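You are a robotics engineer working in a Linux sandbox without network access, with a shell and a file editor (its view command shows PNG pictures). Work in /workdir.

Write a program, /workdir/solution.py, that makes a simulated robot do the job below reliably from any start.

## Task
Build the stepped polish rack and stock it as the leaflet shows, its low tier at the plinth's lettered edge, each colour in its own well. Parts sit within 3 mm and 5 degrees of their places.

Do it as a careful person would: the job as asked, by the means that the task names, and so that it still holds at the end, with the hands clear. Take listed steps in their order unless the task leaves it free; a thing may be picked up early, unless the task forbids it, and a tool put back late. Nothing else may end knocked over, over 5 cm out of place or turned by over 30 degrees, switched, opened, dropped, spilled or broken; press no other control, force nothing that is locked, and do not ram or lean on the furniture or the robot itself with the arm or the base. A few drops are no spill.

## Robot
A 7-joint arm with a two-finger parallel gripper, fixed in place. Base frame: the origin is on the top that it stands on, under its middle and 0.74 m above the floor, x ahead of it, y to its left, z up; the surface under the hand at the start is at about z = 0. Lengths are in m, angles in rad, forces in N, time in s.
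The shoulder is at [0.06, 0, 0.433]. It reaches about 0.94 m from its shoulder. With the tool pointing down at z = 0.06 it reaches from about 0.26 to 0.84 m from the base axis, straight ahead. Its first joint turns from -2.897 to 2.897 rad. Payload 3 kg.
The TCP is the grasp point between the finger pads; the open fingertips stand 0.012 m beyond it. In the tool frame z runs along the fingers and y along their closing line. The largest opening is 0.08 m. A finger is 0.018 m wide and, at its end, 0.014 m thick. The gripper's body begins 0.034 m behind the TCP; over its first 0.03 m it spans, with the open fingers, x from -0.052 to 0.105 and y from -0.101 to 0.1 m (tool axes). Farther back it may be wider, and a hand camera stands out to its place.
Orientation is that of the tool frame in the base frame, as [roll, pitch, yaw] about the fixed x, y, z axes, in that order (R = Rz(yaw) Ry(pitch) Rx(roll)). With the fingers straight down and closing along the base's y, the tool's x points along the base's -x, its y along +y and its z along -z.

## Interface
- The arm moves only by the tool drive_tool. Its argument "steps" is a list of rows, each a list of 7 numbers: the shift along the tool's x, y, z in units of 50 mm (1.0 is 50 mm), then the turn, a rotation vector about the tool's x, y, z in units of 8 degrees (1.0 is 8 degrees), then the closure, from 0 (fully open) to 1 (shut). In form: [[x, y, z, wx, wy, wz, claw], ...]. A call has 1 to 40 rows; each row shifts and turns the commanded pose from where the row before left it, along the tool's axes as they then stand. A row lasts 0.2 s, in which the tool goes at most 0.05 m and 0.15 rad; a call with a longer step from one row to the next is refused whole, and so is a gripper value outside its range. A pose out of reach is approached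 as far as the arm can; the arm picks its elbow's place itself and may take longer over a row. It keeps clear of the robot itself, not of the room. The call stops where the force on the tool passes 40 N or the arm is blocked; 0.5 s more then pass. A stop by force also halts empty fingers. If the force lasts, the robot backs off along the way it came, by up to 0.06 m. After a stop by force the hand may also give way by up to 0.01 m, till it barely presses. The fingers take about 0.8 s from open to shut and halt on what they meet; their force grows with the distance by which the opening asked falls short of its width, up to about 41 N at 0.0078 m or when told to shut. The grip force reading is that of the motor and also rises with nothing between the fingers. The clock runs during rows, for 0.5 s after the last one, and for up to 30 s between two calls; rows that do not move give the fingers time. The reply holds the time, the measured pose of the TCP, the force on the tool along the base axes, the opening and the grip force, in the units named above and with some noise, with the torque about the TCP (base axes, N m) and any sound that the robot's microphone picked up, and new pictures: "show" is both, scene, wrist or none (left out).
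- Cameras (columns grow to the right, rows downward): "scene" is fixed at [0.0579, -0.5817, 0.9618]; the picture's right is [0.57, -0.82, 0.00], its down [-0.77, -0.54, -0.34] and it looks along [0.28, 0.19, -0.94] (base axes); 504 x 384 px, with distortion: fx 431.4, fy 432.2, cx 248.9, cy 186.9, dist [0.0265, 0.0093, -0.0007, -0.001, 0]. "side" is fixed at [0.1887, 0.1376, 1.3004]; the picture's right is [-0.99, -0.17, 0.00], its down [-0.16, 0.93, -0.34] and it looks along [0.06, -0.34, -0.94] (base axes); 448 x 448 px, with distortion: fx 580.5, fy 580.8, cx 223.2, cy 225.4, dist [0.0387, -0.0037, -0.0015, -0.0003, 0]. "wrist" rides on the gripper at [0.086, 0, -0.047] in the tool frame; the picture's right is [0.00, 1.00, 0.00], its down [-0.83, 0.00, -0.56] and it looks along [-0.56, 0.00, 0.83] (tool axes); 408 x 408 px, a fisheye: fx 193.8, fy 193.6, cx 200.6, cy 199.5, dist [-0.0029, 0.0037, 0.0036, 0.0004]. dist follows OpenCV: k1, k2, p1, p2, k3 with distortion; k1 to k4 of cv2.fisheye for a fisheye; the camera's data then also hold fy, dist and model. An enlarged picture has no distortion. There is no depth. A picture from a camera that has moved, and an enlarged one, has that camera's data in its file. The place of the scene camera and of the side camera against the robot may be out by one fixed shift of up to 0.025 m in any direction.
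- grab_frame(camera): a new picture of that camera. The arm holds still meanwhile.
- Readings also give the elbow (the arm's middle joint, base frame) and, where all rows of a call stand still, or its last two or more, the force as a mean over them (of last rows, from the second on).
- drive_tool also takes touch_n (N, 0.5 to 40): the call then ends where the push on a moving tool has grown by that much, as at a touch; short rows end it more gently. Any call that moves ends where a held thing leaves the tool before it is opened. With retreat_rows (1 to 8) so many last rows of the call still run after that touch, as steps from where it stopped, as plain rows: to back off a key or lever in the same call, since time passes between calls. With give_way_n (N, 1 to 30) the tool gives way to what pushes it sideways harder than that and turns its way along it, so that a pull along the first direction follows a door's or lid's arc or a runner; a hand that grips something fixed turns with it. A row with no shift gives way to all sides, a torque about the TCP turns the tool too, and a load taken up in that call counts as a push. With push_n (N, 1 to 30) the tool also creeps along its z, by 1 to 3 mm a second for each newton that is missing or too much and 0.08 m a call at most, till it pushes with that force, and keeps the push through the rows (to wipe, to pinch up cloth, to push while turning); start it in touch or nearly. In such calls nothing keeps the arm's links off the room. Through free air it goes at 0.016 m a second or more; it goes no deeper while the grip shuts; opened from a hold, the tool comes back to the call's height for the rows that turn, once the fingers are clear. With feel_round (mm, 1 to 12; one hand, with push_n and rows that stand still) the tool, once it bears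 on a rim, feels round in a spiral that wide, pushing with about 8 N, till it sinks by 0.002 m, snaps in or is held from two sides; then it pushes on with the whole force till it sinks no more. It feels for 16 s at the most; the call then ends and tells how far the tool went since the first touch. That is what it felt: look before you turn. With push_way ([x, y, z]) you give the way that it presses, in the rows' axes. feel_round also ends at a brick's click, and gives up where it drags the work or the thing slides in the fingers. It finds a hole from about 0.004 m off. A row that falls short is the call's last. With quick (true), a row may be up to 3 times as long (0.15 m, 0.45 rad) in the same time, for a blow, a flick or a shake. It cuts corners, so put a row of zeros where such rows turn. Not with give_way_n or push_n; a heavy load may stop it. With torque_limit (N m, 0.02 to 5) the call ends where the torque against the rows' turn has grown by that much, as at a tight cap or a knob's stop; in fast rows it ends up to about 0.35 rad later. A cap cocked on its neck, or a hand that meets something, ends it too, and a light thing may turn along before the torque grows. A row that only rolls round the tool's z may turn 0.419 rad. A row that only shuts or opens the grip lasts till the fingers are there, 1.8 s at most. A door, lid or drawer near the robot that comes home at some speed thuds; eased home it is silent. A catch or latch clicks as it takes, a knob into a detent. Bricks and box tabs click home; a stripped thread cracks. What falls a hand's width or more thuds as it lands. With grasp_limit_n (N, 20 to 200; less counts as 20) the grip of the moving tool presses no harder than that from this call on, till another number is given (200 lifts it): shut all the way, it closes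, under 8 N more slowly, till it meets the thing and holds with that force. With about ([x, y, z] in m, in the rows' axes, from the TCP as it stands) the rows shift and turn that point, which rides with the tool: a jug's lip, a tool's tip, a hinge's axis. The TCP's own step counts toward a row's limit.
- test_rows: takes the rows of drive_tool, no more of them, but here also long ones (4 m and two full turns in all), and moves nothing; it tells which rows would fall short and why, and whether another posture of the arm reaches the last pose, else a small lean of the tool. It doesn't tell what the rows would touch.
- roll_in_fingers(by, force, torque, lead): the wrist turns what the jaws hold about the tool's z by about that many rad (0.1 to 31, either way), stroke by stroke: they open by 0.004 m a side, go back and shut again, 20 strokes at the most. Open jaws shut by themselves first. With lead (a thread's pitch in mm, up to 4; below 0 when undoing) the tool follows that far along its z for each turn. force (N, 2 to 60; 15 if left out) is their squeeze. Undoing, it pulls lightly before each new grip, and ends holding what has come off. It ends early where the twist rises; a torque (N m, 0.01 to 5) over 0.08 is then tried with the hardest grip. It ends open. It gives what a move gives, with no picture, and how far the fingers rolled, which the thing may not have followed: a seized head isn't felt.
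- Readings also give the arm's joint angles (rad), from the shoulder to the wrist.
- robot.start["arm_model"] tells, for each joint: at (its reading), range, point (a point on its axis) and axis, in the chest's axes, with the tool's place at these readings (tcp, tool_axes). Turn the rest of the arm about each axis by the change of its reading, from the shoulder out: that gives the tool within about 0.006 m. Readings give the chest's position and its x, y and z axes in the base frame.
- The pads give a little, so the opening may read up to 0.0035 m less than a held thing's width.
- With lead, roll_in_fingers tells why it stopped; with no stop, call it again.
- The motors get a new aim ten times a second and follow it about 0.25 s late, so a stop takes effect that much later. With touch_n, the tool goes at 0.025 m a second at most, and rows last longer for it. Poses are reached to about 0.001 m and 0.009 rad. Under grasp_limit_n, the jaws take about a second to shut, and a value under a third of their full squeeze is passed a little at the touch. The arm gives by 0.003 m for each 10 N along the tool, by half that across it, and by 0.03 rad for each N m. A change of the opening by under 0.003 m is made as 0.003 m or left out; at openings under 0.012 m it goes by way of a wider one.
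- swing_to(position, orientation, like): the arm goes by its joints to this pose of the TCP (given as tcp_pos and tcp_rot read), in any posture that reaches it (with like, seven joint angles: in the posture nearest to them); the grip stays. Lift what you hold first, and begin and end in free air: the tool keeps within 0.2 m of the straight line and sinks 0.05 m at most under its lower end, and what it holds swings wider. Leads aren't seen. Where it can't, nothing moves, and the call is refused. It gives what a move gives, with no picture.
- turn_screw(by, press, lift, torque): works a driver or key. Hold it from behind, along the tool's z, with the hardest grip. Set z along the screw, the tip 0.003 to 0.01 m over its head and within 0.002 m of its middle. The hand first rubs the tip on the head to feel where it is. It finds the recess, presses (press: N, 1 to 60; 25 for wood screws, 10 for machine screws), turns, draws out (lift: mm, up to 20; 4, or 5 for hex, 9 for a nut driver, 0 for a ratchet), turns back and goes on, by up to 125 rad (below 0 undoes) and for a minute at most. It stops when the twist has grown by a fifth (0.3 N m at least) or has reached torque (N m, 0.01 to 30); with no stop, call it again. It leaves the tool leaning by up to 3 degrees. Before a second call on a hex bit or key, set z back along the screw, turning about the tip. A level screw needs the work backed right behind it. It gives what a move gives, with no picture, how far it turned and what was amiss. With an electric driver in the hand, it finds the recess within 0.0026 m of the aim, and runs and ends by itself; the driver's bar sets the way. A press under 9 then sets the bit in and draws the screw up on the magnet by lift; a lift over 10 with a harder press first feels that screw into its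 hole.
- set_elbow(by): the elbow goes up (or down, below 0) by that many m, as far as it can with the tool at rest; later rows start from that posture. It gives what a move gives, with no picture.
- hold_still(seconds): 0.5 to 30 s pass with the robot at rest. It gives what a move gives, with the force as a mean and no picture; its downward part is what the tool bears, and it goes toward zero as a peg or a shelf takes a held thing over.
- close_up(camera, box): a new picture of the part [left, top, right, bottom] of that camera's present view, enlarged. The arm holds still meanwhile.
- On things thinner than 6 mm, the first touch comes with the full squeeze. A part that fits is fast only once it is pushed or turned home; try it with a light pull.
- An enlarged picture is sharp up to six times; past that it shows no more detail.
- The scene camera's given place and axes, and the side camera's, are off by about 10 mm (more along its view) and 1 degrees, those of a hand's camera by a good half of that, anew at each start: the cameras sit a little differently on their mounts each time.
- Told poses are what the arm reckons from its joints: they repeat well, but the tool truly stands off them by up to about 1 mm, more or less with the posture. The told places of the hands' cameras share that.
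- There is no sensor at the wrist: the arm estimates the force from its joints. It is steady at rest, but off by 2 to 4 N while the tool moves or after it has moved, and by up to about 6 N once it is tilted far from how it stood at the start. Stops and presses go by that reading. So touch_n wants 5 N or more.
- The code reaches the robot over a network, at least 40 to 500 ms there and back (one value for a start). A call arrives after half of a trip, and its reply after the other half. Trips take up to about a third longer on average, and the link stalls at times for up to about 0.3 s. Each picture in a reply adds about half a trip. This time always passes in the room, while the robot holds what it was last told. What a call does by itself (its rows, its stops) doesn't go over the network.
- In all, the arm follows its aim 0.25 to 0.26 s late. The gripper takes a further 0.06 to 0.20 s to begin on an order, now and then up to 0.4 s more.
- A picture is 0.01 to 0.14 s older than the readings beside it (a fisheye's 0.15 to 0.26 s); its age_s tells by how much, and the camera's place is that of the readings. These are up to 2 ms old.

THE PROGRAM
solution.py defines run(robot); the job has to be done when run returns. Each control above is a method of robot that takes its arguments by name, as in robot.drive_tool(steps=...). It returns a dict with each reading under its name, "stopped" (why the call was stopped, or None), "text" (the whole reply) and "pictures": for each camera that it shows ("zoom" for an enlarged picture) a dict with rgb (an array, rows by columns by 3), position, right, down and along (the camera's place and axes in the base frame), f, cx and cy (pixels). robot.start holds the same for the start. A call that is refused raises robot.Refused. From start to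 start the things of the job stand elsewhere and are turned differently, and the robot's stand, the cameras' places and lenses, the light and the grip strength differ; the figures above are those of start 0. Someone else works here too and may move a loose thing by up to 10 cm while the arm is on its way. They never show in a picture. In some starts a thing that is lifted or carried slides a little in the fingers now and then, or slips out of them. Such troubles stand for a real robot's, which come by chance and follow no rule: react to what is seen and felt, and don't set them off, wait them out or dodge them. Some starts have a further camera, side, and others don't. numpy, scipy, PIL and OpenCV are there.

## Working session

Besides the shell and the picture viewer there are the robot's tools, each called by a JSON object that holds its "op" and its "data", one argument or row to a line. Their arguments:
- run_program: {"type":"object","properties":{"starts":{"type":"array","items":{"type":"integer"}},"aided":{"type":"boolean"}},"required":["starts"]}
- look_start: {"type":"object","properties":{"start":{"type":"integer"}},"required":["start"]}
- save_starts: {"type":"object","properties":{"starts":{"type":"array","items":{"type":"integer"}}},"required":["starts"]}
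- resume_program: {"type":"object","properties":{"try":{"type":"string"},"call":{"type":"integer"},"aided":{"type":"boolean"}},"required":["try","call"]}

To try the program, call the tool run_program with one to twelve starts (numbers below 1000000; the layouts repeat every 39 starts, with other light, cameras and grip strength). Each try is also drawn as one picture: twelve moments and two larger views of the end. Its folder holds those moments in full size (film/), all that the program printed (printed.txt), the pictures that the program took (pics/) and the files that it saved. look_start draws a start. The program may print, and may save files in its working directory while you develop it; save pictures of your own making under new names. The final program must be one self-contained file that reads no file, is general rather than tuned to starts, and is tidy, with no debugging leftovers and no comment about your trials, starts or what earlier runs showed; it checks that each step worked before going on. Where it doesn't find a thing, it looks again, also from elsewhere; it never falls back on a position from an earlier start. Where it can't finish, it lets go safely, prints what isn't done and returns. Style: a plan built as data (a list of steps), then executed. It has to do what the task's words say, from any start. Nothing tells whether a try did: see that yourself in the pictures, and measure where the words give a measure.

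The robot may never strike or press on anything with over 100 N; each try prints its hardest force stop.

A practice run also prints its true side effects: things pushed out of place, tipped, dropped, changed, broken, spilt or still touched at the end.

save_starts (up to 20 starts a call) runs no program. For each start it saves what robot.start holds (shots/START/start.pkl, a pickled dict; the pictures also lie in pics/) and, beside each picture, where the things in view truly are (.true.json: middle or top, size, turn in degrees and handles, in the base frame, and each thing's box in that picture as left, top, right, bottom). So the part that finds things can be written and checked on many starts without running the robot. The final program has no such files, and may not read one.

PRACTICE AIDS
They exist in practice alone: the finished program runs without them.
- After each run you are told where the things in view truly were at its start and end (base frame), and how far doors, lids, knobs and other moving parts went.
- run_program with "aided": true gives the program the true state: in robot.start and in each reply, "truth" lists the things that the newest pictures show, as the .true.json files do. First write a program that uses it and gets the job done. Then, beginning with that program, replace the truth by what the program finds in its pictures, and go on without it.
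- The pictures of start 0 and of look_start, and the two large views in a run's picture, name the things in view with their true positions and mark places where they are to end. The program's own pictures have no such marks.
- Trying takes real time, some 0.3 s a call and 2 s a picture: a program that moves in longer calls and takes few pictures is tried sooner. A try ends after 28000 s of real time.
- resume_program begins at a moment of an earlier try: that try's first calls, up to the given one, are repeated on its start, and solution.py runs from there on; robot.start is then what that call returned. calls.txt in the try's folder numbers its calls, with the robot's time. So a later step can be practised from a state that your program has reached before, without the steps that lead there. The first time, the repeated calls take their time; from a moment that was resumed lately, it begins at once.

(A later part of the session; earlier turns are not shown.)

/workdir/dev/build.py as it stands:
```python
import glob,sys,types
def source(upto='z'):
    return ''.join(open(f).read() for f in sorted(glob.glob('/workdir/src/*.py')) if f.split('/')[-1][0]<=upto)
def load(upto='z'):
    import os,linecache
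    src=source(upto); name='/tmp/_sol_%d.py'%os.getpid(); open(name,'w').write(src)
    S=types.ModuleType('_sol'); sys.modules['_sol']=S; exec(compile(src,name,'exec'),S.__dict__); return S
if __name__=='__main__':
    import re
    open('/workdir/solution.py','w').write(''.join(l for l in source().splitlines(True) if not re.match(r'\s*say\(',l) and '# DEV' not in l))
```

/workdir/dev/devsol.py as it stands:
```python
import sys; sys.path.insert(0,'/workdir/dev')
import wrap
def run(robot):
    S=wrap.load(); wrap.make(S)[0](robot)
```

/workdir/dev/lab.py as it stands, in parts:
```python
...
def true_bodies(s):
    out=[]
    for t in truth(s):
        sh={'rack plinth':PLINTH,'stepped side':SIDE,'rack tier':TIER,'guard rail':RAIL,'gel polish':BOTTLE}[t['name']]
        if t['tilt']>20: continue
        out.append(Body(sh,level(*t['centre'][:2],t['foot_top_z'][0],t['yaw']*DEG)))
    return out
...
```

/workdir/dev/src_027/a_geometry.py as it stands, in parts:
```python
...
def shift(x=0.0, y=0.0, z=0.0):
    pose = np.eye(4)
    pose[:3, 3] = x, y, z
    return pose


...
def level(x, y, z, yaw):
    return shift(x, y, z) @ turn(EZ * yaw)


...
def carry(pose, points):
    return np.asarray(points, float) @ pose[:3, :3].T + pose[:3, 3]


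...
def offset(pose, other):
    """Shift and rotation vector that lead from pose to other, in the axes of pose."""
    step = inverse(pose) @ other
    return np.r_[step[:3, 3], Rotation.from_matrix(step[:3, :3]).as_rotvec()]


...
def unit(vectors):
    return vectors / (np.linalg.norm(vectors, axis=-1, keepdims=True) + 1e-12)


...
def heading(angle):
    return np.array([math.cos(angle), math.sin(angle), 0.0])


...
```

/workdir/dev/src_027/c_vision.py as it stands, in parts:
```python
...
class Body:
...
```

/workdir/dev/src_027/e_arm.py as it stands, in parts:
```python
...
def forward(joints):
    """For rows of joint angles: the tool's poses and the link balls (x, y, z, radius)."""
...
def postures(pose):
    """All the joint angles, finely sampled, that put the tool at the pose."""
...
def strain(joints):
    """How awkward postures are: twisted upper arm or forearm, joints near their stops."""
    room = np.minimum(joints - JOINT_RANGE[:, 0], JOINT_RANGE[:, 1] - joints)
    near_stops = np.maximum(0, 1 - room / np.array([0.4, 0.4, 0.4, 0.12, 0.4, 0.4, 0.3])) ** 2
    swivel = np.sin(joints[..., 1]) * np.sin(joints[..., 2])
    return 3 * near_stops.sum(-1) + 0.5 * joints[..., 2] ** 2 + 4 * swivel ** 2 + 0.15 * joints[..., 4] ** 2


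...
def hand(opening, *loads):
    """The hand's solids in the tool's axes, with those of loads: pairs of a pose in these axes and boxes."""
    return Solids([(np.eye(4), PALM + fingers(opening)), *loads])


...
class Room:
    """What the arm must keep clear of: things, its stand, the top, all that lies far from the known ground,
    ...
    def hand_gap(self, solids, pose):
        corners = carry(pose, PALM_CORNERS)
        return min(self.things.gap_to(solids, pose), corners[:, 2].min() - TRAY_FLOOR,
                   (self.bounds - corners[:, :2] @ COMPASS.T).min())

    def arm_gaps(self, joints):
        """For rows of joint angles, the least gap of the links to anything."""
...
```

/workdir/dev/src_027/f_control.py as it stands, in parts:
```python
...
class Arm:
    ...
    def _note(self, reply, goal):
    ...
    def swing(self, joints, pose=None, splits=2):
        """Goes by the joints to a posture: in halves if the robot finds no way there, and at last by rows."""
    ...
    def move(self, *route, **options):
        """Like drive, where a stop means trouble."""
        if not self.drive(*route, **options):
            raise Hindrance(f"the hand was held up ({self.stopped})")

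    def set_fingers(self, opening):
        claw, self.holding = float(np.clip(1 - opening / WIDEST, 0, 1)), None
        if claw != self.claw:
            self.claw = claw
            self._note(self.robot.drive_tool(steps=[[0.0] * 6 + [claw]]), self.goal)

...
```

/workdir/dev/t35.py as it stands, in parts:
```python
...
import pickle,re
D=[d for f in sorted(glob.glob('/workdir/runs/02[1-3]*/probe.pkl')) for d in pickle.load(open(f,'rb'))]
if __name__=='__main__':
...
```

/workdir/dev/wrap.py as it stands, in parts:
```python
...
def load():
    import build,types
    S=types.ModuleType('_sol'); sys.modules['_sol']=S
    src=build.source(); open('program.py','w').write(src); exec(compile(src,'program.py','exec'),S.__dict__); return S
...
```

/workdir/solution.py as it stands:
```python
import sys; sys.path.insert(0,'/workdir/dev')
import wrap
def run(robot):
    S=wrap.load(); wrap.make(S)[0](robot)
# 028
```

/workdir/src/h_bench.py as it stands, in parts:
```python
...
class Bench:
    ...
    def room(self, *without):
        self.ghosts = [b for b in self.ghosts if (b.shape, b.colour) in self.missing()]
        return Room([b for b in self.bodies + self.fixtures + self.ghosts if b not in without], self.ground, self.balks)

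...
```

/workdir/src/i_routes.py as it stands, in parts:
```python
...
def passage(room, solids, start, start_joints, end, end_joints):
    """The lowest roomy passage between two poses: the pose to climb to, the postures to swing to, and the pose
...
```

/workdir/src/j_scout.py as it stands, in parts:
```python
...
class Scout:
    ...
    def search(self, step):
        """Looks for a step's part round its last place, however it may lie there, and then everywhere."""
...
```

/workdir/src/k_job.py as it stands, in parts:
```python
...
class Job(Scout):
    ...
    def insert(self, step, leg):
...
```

```bash
cd /workdir/dev; export OMP_NUM_THREADS=1; cat > t67.py <<'E'
"""t67.py : my self-collision model at all postures that the arm has had, and where it fell short"""
from lab import *
import pickle,re
def pairs(q):
    poses,balls=forward(q)
    outer = np.hstack([balls[:, WRIST_BALLS], np.tile(HAND_BALLS, (len(poses), 1, 1))])
    outer[:, -len(HAND_BALLS):, :3] = HAND_BALLS[:, :3] @ poses[:, :3, :3].transpose(0, 2, 1) + poses[:, None, :3, 3]
    return np.linalg.norm(outer[:, :, None, :3] - BASE_BALLS[:, :3], axis=3) - outer[..., 3:] - BASE_BALLS[:, 3]
def tell(q):
    g=pairs(np.array(q))[0]; o=np.argsort(g.ravel())[:3]
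    return ' '.join('%d-%d:%.1f'%(*np.unravel_index(k,g.shape),g.ravel()[k]*1000) for k in o)
if __name__=='__main__':
    for f in sorted(glob.glob('/workdir/runs/*/log.txt')):
        seen=set()
        for l in open(f):
            m=re.search(r'off goal by ([\d.]+) mm ([\d.]+) rad \[(.*?)\] \[(.*?)\]',l)
            if m and (float(m[1])>3 or float(m[2])>.03):
                q=[float(x) for x in m[4].split()]; k=tuple(np.round(q,1))
                if k not in seen: seen.add(k); print(f[14:-8],'short',m[1],m[2],q,tell(q))
            m=re.search(r'REFUSED (.*?) from (\[.*?\]) to (\[.*?\])',l)
            if m and m[3] not in seen: seen.add(m[3]); print(f[14:-8],'refused',m[1][:25],m[3],tell(eval(m[3])),'| from',tell(eval(m[2])))
    Q=[(f[14:-10],c[1],c[2]['joint angles']) for f in sorted(glob.glob('/workdir/runs/*/calls.pkl')) for c in pickle.load(open(f,'rb'))]
    G=pairs(np.array([q for _,_,q in Q])); print(len(Q)); print((G.min(0)*1000).round(0))
    sw=np.array([n=='swing_to' for _,n,_ in Q]); print((G[sw].min(0)*1000).round(0))
E
python3 t67.py; grep -l test_rows *.py
```

```text
016_start10 refused it found no way there; no [1.522, -0.101, -0.701, 2.804, 2.814, -0.254, -2.742] 4-4:27.8 5-4:44.1 11-1:49.5 | from 3-4:69.9 0-4:70.0 2-4:72.6
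016_start29 refused it found no way there; no [-0.728, 0.117, 0.825, 2.7, 1.929, -0.259, 1.616] 4-4:111.7 4-3:132.5 5-4:135.5 | from 3-4:123.8 0-4:134.6 3-3:146.5
016_start29 refused it found no way there; no [0.779, 0.123, -0.629, 2.844, -1.208, -0.15, -0.244] 1-4:17.2 2-4:41.7 0-4:42.6 | from 1-4:20.8 1-3:28.8 2-3:34.0
016_start29 refused it found no way there; no [-1.248, 0.53, 0.002, 2.039, 0.766, 1.138, -2.583] 0-4:286.3 0-3:315.5 3-4:329.1 | from 8-0:59.3 8-1:64.0 7-5:65.4
016_start6 refused it found no way there; no [0.538, 0.116, 0.121, 3.012, 2.32, -0.02, -1.313] 4-4:-8.4 11-1:-4.9 4-3:-0.6 | from 3-4:46.4 3-3:64.8 0-4:88.1
016_start6 refused it found no way there; no [0.542, 0.116, 0.117, 3.013, 2.321, -0.019, -1.314] 4-4:-8.8 11-1:-5.4 4-3:-1.0 | from 3-4:45.8 3-3:64.1 0-4:87.3
016_start6 refused it found no way there; no [0.765, 0.261, -0.165, 2.943, 2.514, 0.072, -1.56] 11-1:-1.9 4-4:0.1 8-1:0.5 | from 0-4:155.3 11-4:168.0 1-4:179.8
016_start6 refused it found no way there; no [0.542, 0.116, 0.118, 3.013, 2.321, -0.019, -1.314] 4-4:-8.8 11-1:-5.4 4-3:-1.0 | from 3-4:45.8 3-3:64.2 0-4:87.3
016_start6 refused it found no way there; no [0.765, 0.261, -0.163, 2.942, 2.516, 0.071, -1.56] 11-1:-1.5 4-4:0.2 8-1:0.4 | from 0-4:148.9 11-4:157.9 11-3:171.8
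016_start6 refused it found no way there; no [0.539, 0.116, 0.119, 3.013, 2.32, -0.019, -1.313] 4-4:-8.7 11-1:-5.3 4-3:-0.9 | from 3-4:45.4 3-3:63.4 0-4:87.5
016_start6 refused it found no way there; no [0.542, 0.116, 0.119, 3.013, 2.323, -0.019, -1.314] 4-4:-8.9 11-1:-5.3 4-3:-1.1 | from 3-4:45.8 3-3:64.2 0-4:87.4
016_start6 refused it found no way there; no [0.765, 0.261, -0.164, 2.943, 2.515, 0.072, -1.56] 11-1:-1.9 4-4:0.0 8-1:0.3 | from 0-4:148.4 11-4:157.7 1-4:171.3
016_start6 refused it found no way there; no [0.541, 0.116, 0.118, 3.013, 2.32, -0.019, -1.313] 4-4:-8.7 11-1:-5.3 4-3:-0.9 | from 3-4:46.4 3-3:64.4 0-4:88.1
016_start6 refused it found no way there; no [0.54, 0.116, 0.118, 3.013, 2.32, -0.019, -1.313] 4-4:-8.7 11-1:-5.3 4-3:-0.9 | from 3-4:46.5 3-3:64.6 0-4:87.8
016_start6 refused it found no way there; no [0.767, 0.26, -0.164, 2.943, 2.516, 0.072, -1.56] 11-1:-1.6 4-4:-0.1 8-1:0.2 | from 0-4:152.7 11-4:161.6 11-3:175.5
016_start6 refused it found no way there; no [0.766, 0.261, -0.164, 2.943, 2.516, 0.072, -1.56] 11-1:-1.8 4-4:-0.1 8-1:0.1 | from 0-4:151.6 11-4:161.1 11-3:175.1
016_start6 refused it found no way there; no [0.538, 0.116, 0.12, 3.013, 2.319, -0.02, -1.313] 4-4:-8.6 11-1:-5.5 4-3:-0.8 | from 3-4:47.1 3-3:65.1 0-4:88.6
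016_start6 refused it found no way there; no [0.539, 0.116, 0.12, 3.013, 2.32, -0.02, -1.313] 4-4:-8.7 11-1:-5.4 4-3:-0.9 | from 3-4:45.8 3-3:63.9 0-4:87.4
016_start6 refused it found no way there; no [0.541, 0.116, 0.118, 3.013, 2.321, -0.019, -1.314] 4-4:-8.8 11-1:-5.4 4-3:-1.0 | from 3-4:47.1 3-3:65.2 0-4:88.3
020_start1 refused it found no way there; no [-0.189, -0.141, -0.436, 2.539, -0.372, 0.354, 1.552] 0-4:139.9 1-4:154.9 2-4:175.4 | from 1-4:-13.0 2-4:1.7 0-4:17.3
020_start1 refused it found no way there; no [-1.364, 0.288, 0.807, 2.767, -0.666, 0.573, 0.953] 1-4:71.0 0-4:77.1 2-4:88.6 | from 1-4:-13.0 2-4:1.7 0-4:17.3
020_start1 refused it found no way there; no [-1.952, 0.502, 1.429, 2.881, -0.813, 0.683, 0.653] 1-4:28.8 2-4:44.9 0-4:46.5 | from 1-4:-13.0 2-4:1.7 0-4:17.3
020_start1 refused it found no way there; no [-0.171, -0.131, -0.447, 2.548, -0.318, 0.352, 1.518] 0-4:140.6 1-4:156.7 2-4:175.7 | from 1-4:-1.1 2-4:8.0 2-3:16.8
020_start1 refused it found no way there; no [-1.177, 0.007, 0.649, 2.779, -0.522, 0.282, 0.863] 1-4:78.6 0-4:80.9 2-4:92.6 | from 1-4:-1.1 2-4:8.0 2-3:16.8
020_start1 refused it found no way there; no [0.031, -0.142, -0.012, 2.859, -0.343, -0.178, 0.721] 1-4:70.7 0-4:71.9 2-4:77.8 | from 1-4:-13.0 2-4:0.8 0-4:16.8
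020_start1 refused it found no way there; no [-1.246, 0.195, 1.007, 2.93, -0.636, 0.215, 0.523] 1-4:28.1 2-4:38.4 0-4:43.1 | from 1-4:-13.0 2-4:0.8 0-4:16.8
020_start1 refused it found no way there; no [-1.885, 0.363, 1.516, 2.966, -0.783, 0.412, 0.425] 1-4:7.1 2-4:19.2 0-4:29.5 | from 1-4:-13.0 2-4:0.8 0-4:16.8
020_start1 refused it found no way there; no [-0.26, -0.144, -0.371, 2.541, -0.359, 0.354, 1.528] 0-4:140.1 1-4:155.3 2-4:175.5 | from 1-4:-2.5 2-4:7.0 2-3:15.8
020_start1 refused it found no way there; no [-1.231, -0.002, 0.697, 2.776, -0.551, 0.281, 0.875] 1-4:77.2 0-4:80.3 2-4:92.0 | from 1-4:-2.5 2-4:7.0 2-3:15.8
020_start1 refused it found no way there; no [-1.717, 0.069, 1.231, 2.894, -0.648, 0.244, 0.548] 1-4:37.1 2-4:49.2 0-4:50.4 | from 1-4:-2.5 2-4:7.0 2-3:15.8
020_start21 refused it found no way there; no [0.775, -0.443, -0.096, 2.864, -0.189, 0.869, -3.647] 0-4:78.1 1-4:81.6 2-4:85.4 | from 0-4:153.1 1-4:168.2 2-4:197.3
020_start21 refused it found no way there; no [0.227, -0.029, 0.866, 2.646, -0.384, 0.954, -3.597] 0-4:116.4 1-4:125.5 2-4:142.0 | from 0-4:153.1 1-4:168.2 2-4:197.3
020_start21 refused it found no way there; no [1.304, -0.12, 0.116, 2.537, -0.395, -0.283, -2.552] 0-4:139.2 1-4:153.6 2-4:174.7 | from 1-4:51.1 0-4:65.4 1-3:70.2
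020_start21 refused it found no way there; no [0.869, -0.069, -0.003, 2.972, -0.001, 0.239, -2.033] 3-4:58.0 2-4:62.5 0-4:62.9 | from 0-4:135.5 1-4:146.4 2-4:171.7
020_start21 refused it found no way there; no [0.751, 0.15, 0.305, 2.67, 2.387, -0.364, -1.131] 4-4:89.8 8-3:101.6 8-1:103.7 | from 0-4:139.8 1-4:158.9 0-3:164.1
020_start21 refused it found no way there; no [-0.578, 0.191, 1.452, 2.615, 2.789, -0.449, -1.723] 8-3:85.3 8-4:89.8 4-4:91.1 | from 0-4:175.7 0-3:199.7 1-4:205.9
020_start24 refused it found no way there; no [0.213, 0.264, -0.141, 2.928, 2.487, 0.06, -2.76] 10-1:4.2 11-1:6.3 4-4:6.3 | from 0-4:81.1 3-4:87.6 1-4:88.0
020_start24 refused it found no way there; no [-0.433, 0.233, -0.009, 2.907, -2.214, -0.003, 0.206] 10-1:-10.7 1-4:13.8 10-0:25.5 | from 1-4:37.4 0-4:54.3 4-4:54.6
020_start24 refused it found no way there; no [-1.106, -0.253, 0.29, 2.987, -2.343, -0.057, -2.62] 4-4:-3.1 1-4:0.2 2-4:11.8 | from 0-4:126.4 1-4:139.2 2-4:155.4
020_start24 refused it found no way there; no [-0.592, 0.285, 0.145, 2.895, -2.292, 0.054, -2.872] 8-1:-16.3 8-0:14.8 1-4:22.3 | from 4-4:-3.6 1-4:-1.1 2-4:10.5
020_start24 refused it found no way there; no [-0.456, 0.232, -0.043, 2.628, -0.486, 0.036, -2.321] 0-4:115.4 1-4:122.5 2-4:141.8 | from 1-4:47.0 0-4:62.9 2-4:70.5
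020_start24 refused it found no way there; no [-0.591, 0.281, 0.141, 2.898, -2.294, 0.052, -2.873] 8-1:-17.2 8-0:14.5 1-4:21.6 | from 1-4:5.1 4-4:11.5 2-4:18.6
020_start24 refused it found no way there; no [-0.707, 0.35, 0.036, 2.535, 0.072, 0.24, -2.317] 0-4:162.7 1-4:190.0 0-3:192.8 | from 1-4:55.6 0-4:71.6 2-4:85.0
020_start24 refused it found no way there; no [-0.646, 0.112, 0.037, 2.622, -0.931, 0.071, -2.54] 1-4:93.6 0-4:98.2 1-3:120.7 | from 1-4:55.6 0-4:71.6 2-4:85.0
020_start24 refused it found no way there; no [-0.597, 0.282, 0.147, 2.898, -2.286, 0.054, -2.882] 8-1:-16.6 8-0:14.9 1-4:21.1 | from 4-4:-1.2 1-4:-1.2 8-1:5.2
020_start24 refused it found no way there; no [-0.364, 0.112, 0.222, 2.941, -2.301, -0.104, -2.812] 8-1:-7.2 1-4:10.0 4-4:13.5 | from 4-4:-1.2 1-4:-1.2 8-1:5.2
020_start24 refused it found no way there; no [-0.456, 0.175, 0.193, 2.929, -2.281, -0.046, -2.862] 8-1:-11.8 1-4:12.0 4-4:19.4 | from 8-1:-4.7 1-4:3.0 4-4:9.3
020_start24 refused it found no way there; no [-0.753, 0.31, 0.028, 2.61, 0.002, 0.227, -2.298] 0-4:143.3 1-4:165.1 3-4:173.4 | from 1-4:38.1 0-4:56.0 2-4:60.3
020_start24 refused it found no way there; no [-0.433, 0.065, 0.051, 2.71, -1.08, -0.066, -2.288] 1-4:61.1 0-4:74.6 2-4:88.7 | from 1-4:38.1 0-4:56.0 2-4:60.3
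020_start24 refused it found no way there; no [-0.582, 0.285, 0.137, 2.894, -2.307, 0.052, -2.853] 8-1:-17.3 8-0:14.0 1-4:23.6 | from 1-4:6.1 4-4:11.6 2-4:19.5
020_start24 refused it found no way there; no [-0.628, 0.191, 0.09, 2.909, -2.33, -0.092, -2.517] 8-1:-8.7 1-4:21.0 4-4:21.2 | from 8-1:-7.1 8-0:25.4 1-4:25.9
020_start24 refused it found no way there; no [-0.598, 0.207, 0.109, 2.902, -2.335, -0.016, -2.641] 8-1:-10.8 1-4:23.3 4-4:24.0 | from 8-1:-7.1 8-0:25.4 1-4:25.9
020_start24 refused it found no way there; no [-0.582, 0.215, 0.119, 2.898, -2.337, 0.021, -2.703] 8-1:-9.6 1-4:24.6 4-4:25.7 | from 8-1:-7.1 8-0:25.4 1-4:25.9
020_start24 refused it found no way there; no [-0.658, 0.187, 0.146, 2.898, -2.373, -0.038, -2.513] 8-1:-6.5 4-4:22.1 1-4:27.1 | from 8-1:-1.7 4-4:23.2 4-3:30.6
020_start24 refused it found no way there; no [-0.643, 0.058, -0.038, 2.379, -0.966, 0.29, -2.466] 0-4:148.4 1-4:157.3 1-3:189.9 | from 1-4:-0.1 2-4:19.5 2-3:25.6
020_start24 refused it found no way there; no [-0.736, 0.046, 0.11, 2.652, -1.514, 0.025, -2.549] 1-4:65.5 0-4:80.3 1-3:94.9 | from 1-4:-0.1 2-4:19.5 2-3:25.6
020_start24 refused it found no way there; no [-1.467, 0.017, 0.375, 2.779, -2.175, -0.328, -2.737] 1-4:47.7 0-4:63.1 4-4:70.5 | from 0-4:137.2 1-4:156.6 2-4:167.6
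020_start24 refused it found no way there; no [-0.586, 0.282, 0.138, 2.896, -2.297, 0.051, -2.864] 8-1:-16.9 8-0:14.7 1-4:22.4 | from 1-4:6.5 4-4:11.2 2-4:19.8
020_start24 refused it found no way there; no [-0.671, 0.257, 0.126, 2.888, -2.371, -0.06, -2.469] 8-1:-14.3 7-1:17.4 4-4:25.0 | from 8-1:-6.1 8-0:17.1 4-4:33.6
020_start24 refused it found no way there; no [-0.657, 0.277, 0.169, 2.878, -2.378, 0.032, -2.593] 8-1:-13.2 8-0:18.9 7-1:25.5 | from 8-1:-6.1 8-0:17.1 4-4:33.6
020_start24 refused it found no way there; no [-0.651, 0.287, 0.191, 2.874, -2.381, 0.078, -2.655] 8-1:-10.6 8-0:17.1 7-1:30.4 | from 8-1:-6.1 8-0:17.1 4-4:33.6
020_start24 refused it found no way there; no [-0.73, 0.291, 0.206, 2.865, -2.419, 0.029, -2.473] 8-1:-10.4 8-0:20.6 7-1:22.6 | from 8-1:-0.9 8-0:19.4 7-1:30.4
020_start24 refused it found no way there; no [-0.677, 0.087, 0.025, 2.329, -1.016, 0.279, -2.372] 0-4:157.1 1-4:167.9 0-3:199.6 | from 1-4:3.5 2-4:22.8 2-3:26.8
020_start24 refused it found no way there; no [-0.777, 0.087, 0.17, 2.624, -1.554, 0.035, -2.485] 1-4:73.3 0-4:86.3 1-3:101.2 | from 1-4:3.5 2-4:22.8 2-3:26.8
020_start3 refused it found no way there; no [-0.721, -0.4, -0.148, 2.949, -0.104, 0.591, 0.644] 0-4:63.3 2-4:63.7 1-4:64.9 | from 8-1:75.4 8-0:99.0 7-1:106.5
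020_start3 refused it found no way there; no [-0.528, 0.022, 0.306, 2.817, 0.927, 0.132, 0.302] 3-4:100.7 3-3:114.7 0-4:133.7 | from 8-1:75.4 8-0:99.0 7-1:106.5
020_start3 refused it found no way there; no [-0.138, 0.427, 0.174, 2.926, -0.424, 0.157, -2.683] 2-3:44.2 1-4:45.8 2-4:51.8 | from 10-1:41.7 9-1:47.4 7-3:48.0
020_start3 refused it found no way there; no [0.344, 0.407, -0.285, 2.854, -1.48, -0.175, -1.606] 1-4:7.3 1-3:19.8 2-3:25.2 | from 10-1:41.7 9-1:47.4 7-3:48.0
020_start3 refused it found no way there; no [-0.221, 0.149, -0.353, 2.751, 0.205, 0.256, -2.496] 0-4:122.1 3-4:127.4 3-3:138.2 | from 10-3:27.9 10-1:28.2 4-4:33.9
020_start3 refused it found no way there; no [-0.669, 0.184, 0.614, 2.793, 1.358, -0.062, -3.078] 3-4:106.7 3-3:115.2 4-4:133.7 | from 10-3:27.9 10-1:28.2 4-4:33.9
020_start9 refused it found no way there; no [-0.701, -0.133, -0.02, 2.704, 0.115, 0.691, -2.655] 0-4:128.3 3-4:143.1 1-4:148.6 | from 7-1:28.5 10-1:31.4 6-1:31.6
021_start24 refused it found no way there; no [0.429, 0.303, -0.304, 2.834, -2.354, -0.017, 0.712] 10-1:-3.8 10-0:22.7 4-4:43.5 | from 8-1:32.4 8-2:49.3 8-3:50.6Traceback (most recent call last):
  File "/workdir/dev/t67.py", line 21, in <module>
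    if m and m[3] not in seen: seen.add(m[3]); print(f[14:-8],'refused',m[1][:25],m[3],tell(eval(m[3])),'| from',tell(eval(m[2])))
                                                                                       ~~~~^^^^^^^^^^^^
  File "/workdir/dev/t67.py", line 10, in tell
    g=pairs(np.array(q))[0]; o=np.argsort(g.ravel())[:3]
      ~~~~~^^^^^^^^^^^^^
  File "/workdir/dev/t67.py", line 5, in pairs
    poses,balls=forward(q)
                ~~~~~~~^^^
  File "/tmp/_sol_10328.py", line 834, in forward
    axes = list(itertools.accumulate((spin(2 - k % 2, joints[:, k]) for k in range(7)), np.matmul))
  File "/tmp/_sol_10328.py", line 834, in <genexpr>
    axes = list(itertools.accumulate((spin(2 - k % 2, joints[:, k]) for k in range(7)), np.matmul))
                                                      ~~~~~~^^^^^^
IndexError: index 0 is out of bounds for axis 1 with size 0
```

```bash
cd /workdir/dev; export OMP_NUM_THREADS=1; sed -i "s#sorted(glob.glob('/workdir/runs/\*/log.txt'))#sorted(glob.glob('/workdir/runs/02[2-9]*/log.txt')+glob.glob('/workdir/runs/03*/log.txt'))#; s#if m and m\[3\] not in seen: seen.add(m\[3\]);#if m and len(m[3])>9 and len(seen)<3 and m[3] not in seen and pairs(np.array(eval(m[3]))).min()<.03: seen.add(m[3]);#" t67.py; python3 t67.py | cut -c1-200; cat ../runs/028_start85/calls.txt | sed -n '147,151p' | cut -c1-250
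```

```text
022_start24 refused it found no way there; no [0.397, 0.195, 0.125, 2.925, 2.324, -0.033, -1.456] 11-1:10.2 4-4:17.5 4-3:23.9 | from 1-4:49.2 2-4:53.7 0-4:55.0
022_start24 short 6.5 0.027 [0.5, 0.17, 0.05, 2.95, 2.2, 0.0, -1.33] 11-1:14.0 4-4:20.3 4-3:27.2
023_start84 refused it found no way there; no [-0.471, -0.063, 0.62, 2.806, -1.949, -0.227, -1.514] 1-4:28.7 0-4:51.1 2-4:54.4 | from 0-4:107.8 1-4:119.6 2-4:126.8
024_start123 refused it found no way there; no [-0.467, -0.063, 0.609, 2.806, -1.928, -0.226, -1.535] 1-4:27.9 0-4:50.7 2-4:53.8 | from 0-4:106.3 1-4:117.1 2-4:125.0
024_start44 refused it found no way there; no [-1.616, -0.376, 0.975, 2.913, -2.506, -0.537, 1.552] 5-4:14.1 4-4:15.9 10-3:17.3 | from 1-4:70.5 0-4:81.0 2-4:97.5
024_start44 refused it found no way there; no [1.368, -0.257, -1.171, 2.897, 2.524, -0.417, -2.008] 4-4:15.7 11-1:21.0 5-4:21.9 | from 3-4:71.2 3-3:86.9 0-4:87.1
024_start44 short 10.2 0.073 [-2.58, 0.92, 0.95, 2.77, 2.85, 0.86, -0.89] 4-1:48.1 4-2:68.7 4-3:68.9
024_start44 short 3.8 0.046 [-0.57, 0.65, 0.18, 2.41, -0.3, 0.7, -3.14] 0-4:170.2 0-3:188.8 1-4:193.6
024_start44 short 4.2 0.045 [-0.63, 0.58, 0.23, 2.43, -0.26, 0.78, -3.21] 0-4:168.1 0-3:190.0 1-4:191.6
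027_start129 short 6.7 0.024 [-0.24, 0.58, -0.08, 2.59, 0.22, 1.44, 0.57] 8-1:60.7 9-1:76.1 9-0:78.6
028_start85 refused it found no way there; no [0.506, 0.436, -0.003, 2.89, 2.275, 0.107, 1.467] 7-1:12.2 6-1:21.3 4-3:29.4 | from 0-4:159.9 3-4:170.0 3-3:185.0
028_start85 short 3.9 0.003 [0.44, 0.46, 0.02, 2.86, 2.36, 0.09, 1.34] 7-1:12.4 6-1:21.9 4-3:31.0
028_start85 short 24.3 0.000 [0.44, 0.46, 0.03, 2.86, 2.36, 0.09, 1.35] 7-1:13.2 6-1:21.6 4-3:30.9
028_start85 short 28.1 0.002 [0.46, 0.48, 0.01, 2.85, 2.38, 0.1, 1.33] 7-1:12.6 6-1:21.1 5-1:29.7
028_start85 short 25.3 0.002 [0.45, 0.48, 0.01, 2.85, 2.38, 0.1, 1.33] 7-1:12.5 6-1:21.0 5-1:29.7
11630
[[220. 159. 143.  45.   2. 209.]
 [148.  97.  92. -15. -42. 168.]
 [ 57.  13.  29. -24. -20.  95.]
 [ 66.  37.  57.  34.  30.  93.]
 [ 50.  14.  40. -21. -21.  82.]
 [ 44.  21.  34.   1.   3.  88.]
 [ 27.  20.  40.  19.  28.  97.]
 [ 10. -21.  -3.  -6.   7.  58.]
 [  9.  -8.  -6.  -5.  13.  57.]
 [ 25.  23.  50.  55.  60.  95.]
 [  2. -10.   1.  -5.  15.  44.]
 [ 15.  -5.  15.  40.  42.  71.]]
[[252. 190. 160.  60.  21. 258.]
 [186. 120.  98.  21.  -3. 197.]
 [ 97.  43.  42.  11.   6. 127.]
 [105.  50.  57.  34.  42. 124.]
 [ 80.  46.  45.  16.  -4. 105.]
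 [ 86.  43.  63.  23.  14. 134.]
 [ 60.  32.  69.  34.  28. 117.]
 [ 38.   2.  45.  13.   9.  82.]
 [ 29.  -3.  12.  12.  21.  74.]
 [ 47.  41.  75.  55.  60. 113.]
 [ 23.   5.  29.  11.  19.  82.]
 [ 23.  11.  58.  46.  42.  80.]]
147 308.4 s drive_tool
148 309.7 s drive_tool
149 311.0 s drive_tool
150 312.6 s drive_tool
151 313.9 s drive_tool
```

```bash
cd /workdir/dev; export OMP_NUM_THREADS=1; cat > probe1.py <<'E'
import sys,os,time,pickle; sys.path.insert(0,'/workdir/dev')
from lab import *
def run(robot):
    rng=np.random.default_rng(int(time.time()*1000)%2**31+os.getpid())
    T=true_bodies(6); room=Room(T+[Body(LEAFLET,level(.505,-.19,.004,-90*DEG)@LEAFLET.rests[0])],[p for b in T for p in carry(b.pose,b.shape.corners)],[])
    arm=Arm(robot); arm.set_fingers(.03); so=hand(.03); out=[]; t0=time.time()
    def own(q):
        poses,balls=forward(q)
        outer = np.hstack([balls[:, WRIST_BALLS], np.tile(HAND_BALLS, (len(poses), 1, 1))])
        outer[:, -len(HAND_BALLS):, :3] = HAND_BALLS[:, :3] @ poses[:, :3, :3].transpose(0, 2, 1) + poses[:, None, :3, 3]
        return (np.linalg.norm(outer[:, :, None, :3] - BASE_BALLS[:, :3], axis=3) - outer[..., 3:] - BASE_BALLS[:, 3]).min()
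    for it in range(3000):
        if len(out)>=60 or time.time()-t0>1100: break
        az=rng.uniform(-75,85)*DEG if rng.random()<.5 else rng.uniform(-40,40)*DEG; r=rng.uniform(.14,.3); z=rng.uniform(.05,.2) if rng.random()<.8 else rng.uniform(.2,.3)
        pose=aim(SHOULDER*(1,1,0)+r*heading(az)+z*EZ,rng.uniform(-3.14,3.14),np.clip(rng.normal(0,12),-30,30)*DEG,rng.normal(0,4)*DEG)
        if room.hand_gap(so,pose)<.012: continue
        P=postures(pose)
        if not len(P): continue
        P=P[np.argsort(strain(P))][:150]; q=P[0] if rng.random()<.6 else P[rng.integers(len(P))]
        if not .025<own(q[None])<.06 or q[3]>2.93 or room.arm_gaps(q)[0]<.015: continue
        d=unit(-heading(az)*rng.uniform(.2,1)+EZ*rng.uniform(-.2,1)+rng.normal(0,.2,3)); route=[]
        for k in range(1,13):
            p=shift(*d*k*.008)@pose
            if room.hand_gap(so,p)<.008: break
            route.append(p)
        if len(route)<4: continue
        try:
            here,stops,there=passage(room,so,arm.goal,arm.joints,pose,q)
            arm.move(here)
            for s in stops[:-1]: arm.swing(s)
            arm.swing(stops[-1],there); arm.move(pose)
        except Hindrance as e:
            out.append(('way',arm.joints.copy(),q,str(e)))
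            try: arm.move(shift(*.04*unit((arm.pose[:3,3]-SHOULDER)*(1,1,0)))@arm.goal)
            except Hindrance: pass
            continue
        q0=arm.joints.copy(); rows=[offset(a,b)/np.repeat([0.05,8*DEG],3) for a,b in zip([arm.goal]+route,route)]
        steps=[x.tolist()+[arm.claw] for x in rows]
        txt=robot.test_rows(steps=steps)['text']
        try: arm._note(robot.drive_tool(steps=steps),route[-1])
        except Hindrance: pass
        out.append(('probe',arm.joints.copy(),q0,gap(arm.pose,route[-1]),arm.stopped,txt,d))
        pickle.dump(out,open('probe.pkl','wb'))
        try: arm.move(pose)
        except Hindrance: pass
    print(len(out),time.time()-t0)
E
cp probe1.py ../solution.py
```

```text
(no output)
```

{"op": "run_program", "data": {
  "starts": [6,45,84,123]
}}

```text
start 6: the program ran to its end; ended at 617 s after 287 calls; force stops 0; side effects: none; picture: runs/029_start6/film.png
truly, at the start (base frame, m): rack plinth middle [0.305, -0.004, 0.01], turned -94.0 degrees; stepped side middle [0.39, 0.255, 0.066], turned 175.0 degrees; stepped side middle [0.44, 0.25, 0.066], turned 175.0 degrees; rack tier middle [0.189, 0.273, 0.016], turned -95.0 degrees; guard rail middle [0.382, -0.272, 0.026], turned -88.0 degrees; gel polish middle [0.124, -0.25, 0.034], turned -135.0 degrees; gel polish middle [0.347, -0.329, 0.042], turned -39.0 degrees; gel polish middle [0.258, -0.228, 0.042], turned -160.0 degrees; rack tier middle [0.263, 0.266, 0.016], turned -95.0 degrees; guard rail middle [0.417, -0.271, 0.026], turned -88.0 degrees; gel polish middle [0.27, -0.342, 0.042], turned -88.0 degrees; gel polish middle [0.194, -0.25, 0.042], turned -134.0 degrees; gel polish middle [0.326, -0.274, 0.042], turned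 -88.0 degrees; rack tier middle [0.337, 0.26, 0.016], turned -95.0 degrees; guard rail middle [0.452, -0.269, 0.026], turned -88.0 degrees; gel polish middle [0.255, -0.303, 0.042], turned 92.0 degrees
truly, at the end (base frame, m): rack plinth middle [0.305, -0.004, 0.01], turned -94.0 degrees; stepped side middle [0.39, 0.255, 0.066], turned 175.0 degrees; stepped side middle [0.44, 0.25, 0.066], turned 175.0 degrees; rack tier middle [0.189, 0.273, 0.016], turned -95.0 degrees; guard rail middle [0.382, -0.272, 0.026], turned -88.0 degrees; gel polish middle [0.124, -0.25, 0.034], turned -135.0 degrees; gel polish middle [0.347, -0.329, 0.042], turned -39.0 degrees; gel polish middle [0.258, -0.228, 0.042], turned -160.0 degrees; rack tier middle [0.263, 0.266, 0.016], turned -95.0 degrees; guard rail middle [0.417, -0.271, 0.026], turned -88.0 degrees; gel polish middle [0.27, -0.342, 0.042], turned -88.0 degrees; gel polish middle [0.194, -0.25, 0.042], turned -134.0 degrees; gel polish middle [0.326, -0.274, 0.042], turned -88.0 degrees; rack tier middle [0.337, 0.26, 0.016], turned -95.0 degrees; guard rail middle [0.452, -0.269, 0.026], turned -88.0 degrees; gel polish middle [0.255, -0.303, 0.042], turned 92.0 degrees
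60 650.2606139183044

start 45: the program ran to its end; ended at 626 s after 301 calls; force stops 0; side effects: none; picture: runs/029_start45/film.png
truly, at the start (base frame, m): rack plinth middle [0.305, -0.004, 0.01], turned -94.0 degrees; stepped side middle [0.39, 0.255, 0.066], turned 175.0 degrees; stepped side middle [0.44, 0.25, 0.066], turned 175.0 degrees; rack tier middle [0.189, 0.273, 0.016], turned -95.0 degrees; guard rail middle [0.383, -0.272, 0.026], turned -88.0 degrees; gel polish middle [0.124, -0.25, 0.034], turned -135.0 degrees; gel polish middle [0.347, -0.329, 0.042], turned -39.0 degrees; gel polish middle [0.258, -0.227, 0.042], turned -160.0 degrees; rack tier middle [0.263, 0.266, 0.016], turned -95.0 degrees; guard rail middle [0.418, -0.271, 0.026], turned -88.0 degrees; gel polish middle [0.27, -0.342, 0.042], turned -88.0 degrees; gel polish middle [0.194, -0.25, 0.042], turned -134.0 degrees; gel polish middle [0.326, -0.274, 0.042], turned -88.0 degrees; rack tier middle [0.336, 0.26, 0.016], turned -95.0 degrees; guard rail middle [0.453, -0.269, 0.026], turned -88.0 degrees; gel polish middle [0.255, -0.303, 0.042], turned 92.0 degrees
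truly, at the end (base frame, m): rack plinth middle [0.305, -0.004, 0.01], turned -94.0 degrees; stepped side middle [0.39, 0.255, 0.066], turned 175.0 degrees; stepped side middle [0.44, 0.25, 0.066], turned 175.0 degrees; rack tier middle [0.189, 0.273, 0.016], turned -95.0 degrees; guard rail middle [0.383, -0.272, 0.026], turned -88.0 degrees; gel polish middle [0.124, -0.25, 0.034], turned -135.0 degrees; gel polish middle [0.347, -0.329, 0.042], turned -39.0 degrees; gel polish middle [0.258, -0.227, 0.042], turned -160.0 degrees; rack tier middle [0.263, 0.266, 0.016], turned -95.0 degrees; guard rail middle [0.418, -0.271, 0.026], turned -88.0 degrees; gel polish middle [0.27, -0.342, 0.042], turned -88.0 degrees; gel polish middle [0.194, -0.25, 0.042], turned -134.0 degrees; gel polish middle [0.326, -0.274, 0.042], turned -88.0 degrees; rack tier middle [0.336, 0.26, 0.016], turned -95.0 degrees; guard rail middle [0.453, -0.269, 0.026], turned -88.0 degrees; gel polish middle [0.255, -0.303, 0.042], turned 92.0 degrees
60 619.5864760875702

start 84: the program ran to its end; ended at 744 s after 294 calls; force stops 0; side effects: none; picture: runs/029_start84/film.png
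truly, at the start (base frame, m): rack plinth middle [0.305, -0.004, 0.01], turned -94.0 degrees; stepped side middle [0.39, 0.255, 0.066], turned 175.0 degrees; stepped side middle [0.44, 0.25, 0.066], turned 175.0 degrees; rack tier middle [0.189, 0.273, 0.016], turned -95.0 degrees; guard rail middle [0.383, -0.272, 0.026], turned -88.0 degrees; gel polish middle [0.124, -0.25, 0.034], turned -135.0 degrees; gel polish middle [0.347, -0.329, 0.042], turned -39.0 degrees; gel polish middle [0.258, -0.227, 0.042], turned -160.0 degrees; rack tier middle [0.263, 0.266, 0.016], turned -95.0 degrees; guard rail middle [0.418, -0.271, 0.026], turned -88.0 degrees; gel polish middle [0.27, -0.342, 0.042], turned -88.0 degrees; gel polish middle [0.194, -0.25, 0.042], turned -134.0 degrees; gel polish middle [0.326, -0.274, 0.042], turned -88.0 degrees; rack tier middle [0.336, 0.26, 0.016], turned -95.0 degrees; guard rail middle [0.453, -0.269, 0.026], turned -88.0 degrees; gel polish middle [0.255, -0.303, 0.042], turned 92.0 degrees
truly, at the end (base frame, m): rack plinth middle [0.305, -0.004, 0.01], turned -94.0 degrees; stepped side middle [0.39, 0.252, 0.066], turned 175.0 degrees; stepped side middle [0.44, 0.25, 0.066], turned 175.0 degrees; rack tier middle [0.189, 0.273, 0.016], turned -95.0 degrees; guard rail middle [0.383, -0.272, 0.026], turned -88.0 degrees; gel polish middle [0.347, -0.329, 0.042], turned -39.0 degrees; gel polish middle [0.258, -0.227, 0.042], turned -160.0 degrees; rack tier middle [0.263, 0.266, 0.016], turned -95.0 degrees; guard rail middle [0.418, -0.271, 0.026], turned -88.0 degrees; gel polish middle [0.27, -0.342, 0.042], turned -88.0 degrees; gel polish middle [0.326, -0.274, 0.042], turned -88.0 degrees; rack tier middle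 [0.336, 0.26, 0.016], turned -95.0 degrees; guard rail middle [0.453, -0.269, 0.026], turned -88.0 degrees; gel polish middle [0.255, -0.303, 0.042], turned 92.0 degrees; gel polish middle [0.31, -0.186, 0.042], turned -160.0 degrees; rack parts board middle [0.311, 0.262, 0.011], turned -95.0 degrees
60 714.4726188182831

start 123: the program ran to its end; ended at 620 s after 285 calls; force stops 0; side effects: none; picture: runs/029_start123/film.png
truly, at the start (base frame, m): rack plinth middle [0.305, -0.004, 0.01], turned -94.0 degrees; stepped side middle [0.39, 0.255, 0.066], turned 175.0 degrees; stepped side middle [0.44, 0.25, 0.066], turned 175.0 degrees; rack tier middle [0.189, 0.273, 0.016], turned -95.0 degrees; guard rail middle [0.383, -0.272, 0.026], turned -88.0 degrees; gel polish middle [0.124, -0.25, 0.034], turned -135.0 degrees; gel polish middle [0.347, -0.329, 0.042], turned -39.0 degrees; gel polish middle [0.258, -0.227, 0.042], turned -160.0 degrees; rack tier middle [0.263, 0.266, 0.016], turned -95.0 degrees; guard rail middle [0.418, -0.271, 0.026], turned -88.0 degrees; gel polish middle [0.27, -0.342, 0.042], turned -88.0 degrees; gel polish middle [0.194, -0.25, 0.042], turned -134.0 degrees; gel polish middle [0.326, -0.274, 0.042], turned -88.0 degrees; rack tier middle [0.336, 0.26, 0.016], turned -95.0 degrees; guard rail middle [0.453, -0.269, 0.026], turned -88.0 degrees; gel polish middle [0.255, -0.303, 0.042], turned 92.0 degrees
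truly, at the end (base frame, m): rack plinth middle [0.305, -0.004, 0.01], turned -94.0 degrees; stepped side middle [0.392, 0.273, 0.066], turned 175.0 degrees; stepped side middle [0.44, 0.251, 0.066], turned 175.0 degrees; rack tier middle [0.189, 0.273, 0.016], turned -95.0 degrees; guard rail middle [0.383, -0.272, 0.026], turned -88.0 degrees; gel polish middle [0.124, -0.25, 0.034], turned -135.0 degrees; gel polish middle [0.347, -0.329, 0.042], turned -39.0 degrees; gel polish middle [0.258, -0.227, 0.042], turned -160.0 degrees; rack tier middle [0.263, 0.266, 0.016], turned -95.0 degrees; guard rail middle [0.418, -0.271, 0.026], turned -88.0 degrees; gel polish middle [0.27, -0.342, 0.042], turned -88.0 degrees; gel polish middle [0.194, -0.25, 0.042], turned -134.0 degrees; gel polish middle [0.326, -0.274, 0.042], turned -88.0 degrees; rack tier middle [0.336, 0.26, 0.016], turned -95.0 degrees; guard rail middle [0.453, -0.269, 0.026], turned -88.0 degrees; gel polish middle [0.255, -0.303, 0.042], turned 92.0 degrees
60 658.3666844367981
```

```bash
cd /workdir/dev; cp devsol.py ../solution.py; export OMP_NUM_THREADS=1; cat > t68.py <<'E'
from t67 import *
import collections
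D=[x for f in glob.glob('/workdir/runs/029*/probe.pkl') for x in pickle.load(open(f,'rb'))]
print(collections.Counter(x[0] for x in D))
print(collections.Counter(re.sub(r'[-\d.]+','#',x[5])[:260] for x in D if x[0]=='probe').most_common(8))
rows=[]
for x in D:
    if x[0]=='probe':
        g=pairs(x[1])[0]; k=np.unravel_index(g.argmin(),g.shape); rows.append(('%d-%d'%k,g.min()*1000,x[3][0]>.003 or x[3][1]>.03,x[1],'itself' in x[5] or 'own' in x[5]))
for k in sorted({r[0] for r in rows}):
    print(k,'short:',sorted(round(r[1]) for r in rows if r[0]==k and r[2]),'| free:',sorted(round(r[1]) for r in rows if r[0]==k and not r[2])[:12])
E
python3 t68.py | cut -c1-1500
```

```text
Counter({'probe': 240})
[('every row is in reach', 91), ("would fall short: row #, #, #, #, # (row #: the arm would meet the robot's body; short by # m and # rad; no clear posture reaches the last pose from here; it does with the tool turned by [#, #, #] rad about the base axes)", 11), ("would fall short: row #, #, #, # (row #: the arm would meet the robot's body; short by # m and # rad; no clear posture reaches the last pose from here; it does with the tool turned by [#, #, #] rad about the base axes)", 9), ("would fall short: row #, #, #, #, #, #, # (row #: the arm would meet the robot's body; short by # m and # rad; no clear posture reaches the last pose from here; it does with the tool turned by [#, #, #] rad about the base axes)", 9), ("would fall short: row #, #, #, #, #, #, # (row #: the arm would meet the robot's body; short by # m and # rad; no clear posture reaches the last pose from here)", 9), ("would fall short: row #, #, #, #, #, #, #, #, # (row #: the arm would meet the robot's body; short by # m and # rad; no clear posture reaches the last pose from here; it does with the tool turned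 by [#, #, #] rad about the base axes)", 8), ("would fall short: row #, #, #, #, #, # (row #: the arm would meet the robot's body; short by # m and # rad; no clear posture reaches the last pose from here; it does with the tool turned by [#, #, #] rad about the base axes)", 8), ("would fall short: row #, #, # (row #: the arm would meet the robot's body; short by # m and # rad; no clear posture reaches the 
1-4 short: [-45, -25, -22, -21, -21, -19, -14, -13, 5, 10] | free: [-39, -38, -25, -23, -21, -20, -4, 9, 15, 40, 50, 57]
10-0 short: [] | free: [5]
10-1 short: [-6, -5, -4, -4, -1, -1, -1, -1, -1, -1, 0, 0, 2, 5, 5, 9, 11, 27] | free: [2, 4, 6, 9, 12, 12, 22, 45]
10-2 short: [-3] | free: []
10-3 short: [-48, -42, -14, -12, -3, -2, 2, 7, 11, 17, 20, 22, 26, 26, 51, 60] | free: [-10, 8, 11]
10-4 short: [24] | free: [26]
11-0 short: [14, 19, 19, 20, 20] | free: [21]
11-1 short: [-12, -10, -4, -3, 1, 9, 11, 15, 17, 20, 21] | free: [16, 21, 28]
11-2 short: [] | free: [7]
11-3 short: [12, 33] | free: [-1]
2-1 short: [] | free: [23]
2-3 short: [-18] | free: []
3-1 short: [3] | free: []
3-4 short: [30] | free: [30]
4-1 short: [] | free: [16]
4-3 short: [-29, -15, 2] | free: [17]
4-4 short: [-36, -15, -14, -12, -12, -10, -8, -4, -4, -4, -1, 5, 7, 8, 8, 11, 11, 11, 12, 12, 13, 14, 15, 16, 17, 19, 19, 19, 21, 21, 22, 37] | free: [-44, -34, -34, -31, -30, -27, -19, -15, -15, -9, -6, -2]
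5-4 short: [3, 6, 26] | free: [-32, -30, -16, 5, 39, 39]
7-1 short: [-34, 6, 14] | free: [-15, -9, 7, 7, 24]
7-3 short: [-14, -13, -2, 2, 12] | free: [-62, -11, -5, 3, 15, 24, 25, 38, 68]
7-4 short: [-36, -26, -15, -4, -4] | free: [-50, -40, -16, 16]
8-0 short: [-1] | free: [32, 52]
8-1 short: [-12, -9, -7, -6, -5, -4, -4, -3, -1, 0, 2, 3, 4, 7, 11, 19] | free: [-4, 0, 1, 14, 21, 23, 23, 28]
8-3 short: [-14, -5, -3, 4, 7, 7, 22, 26, 31, 32] | free: [-23, -5, -1, 82]
8-4 short: [29] | free: [-9]
```

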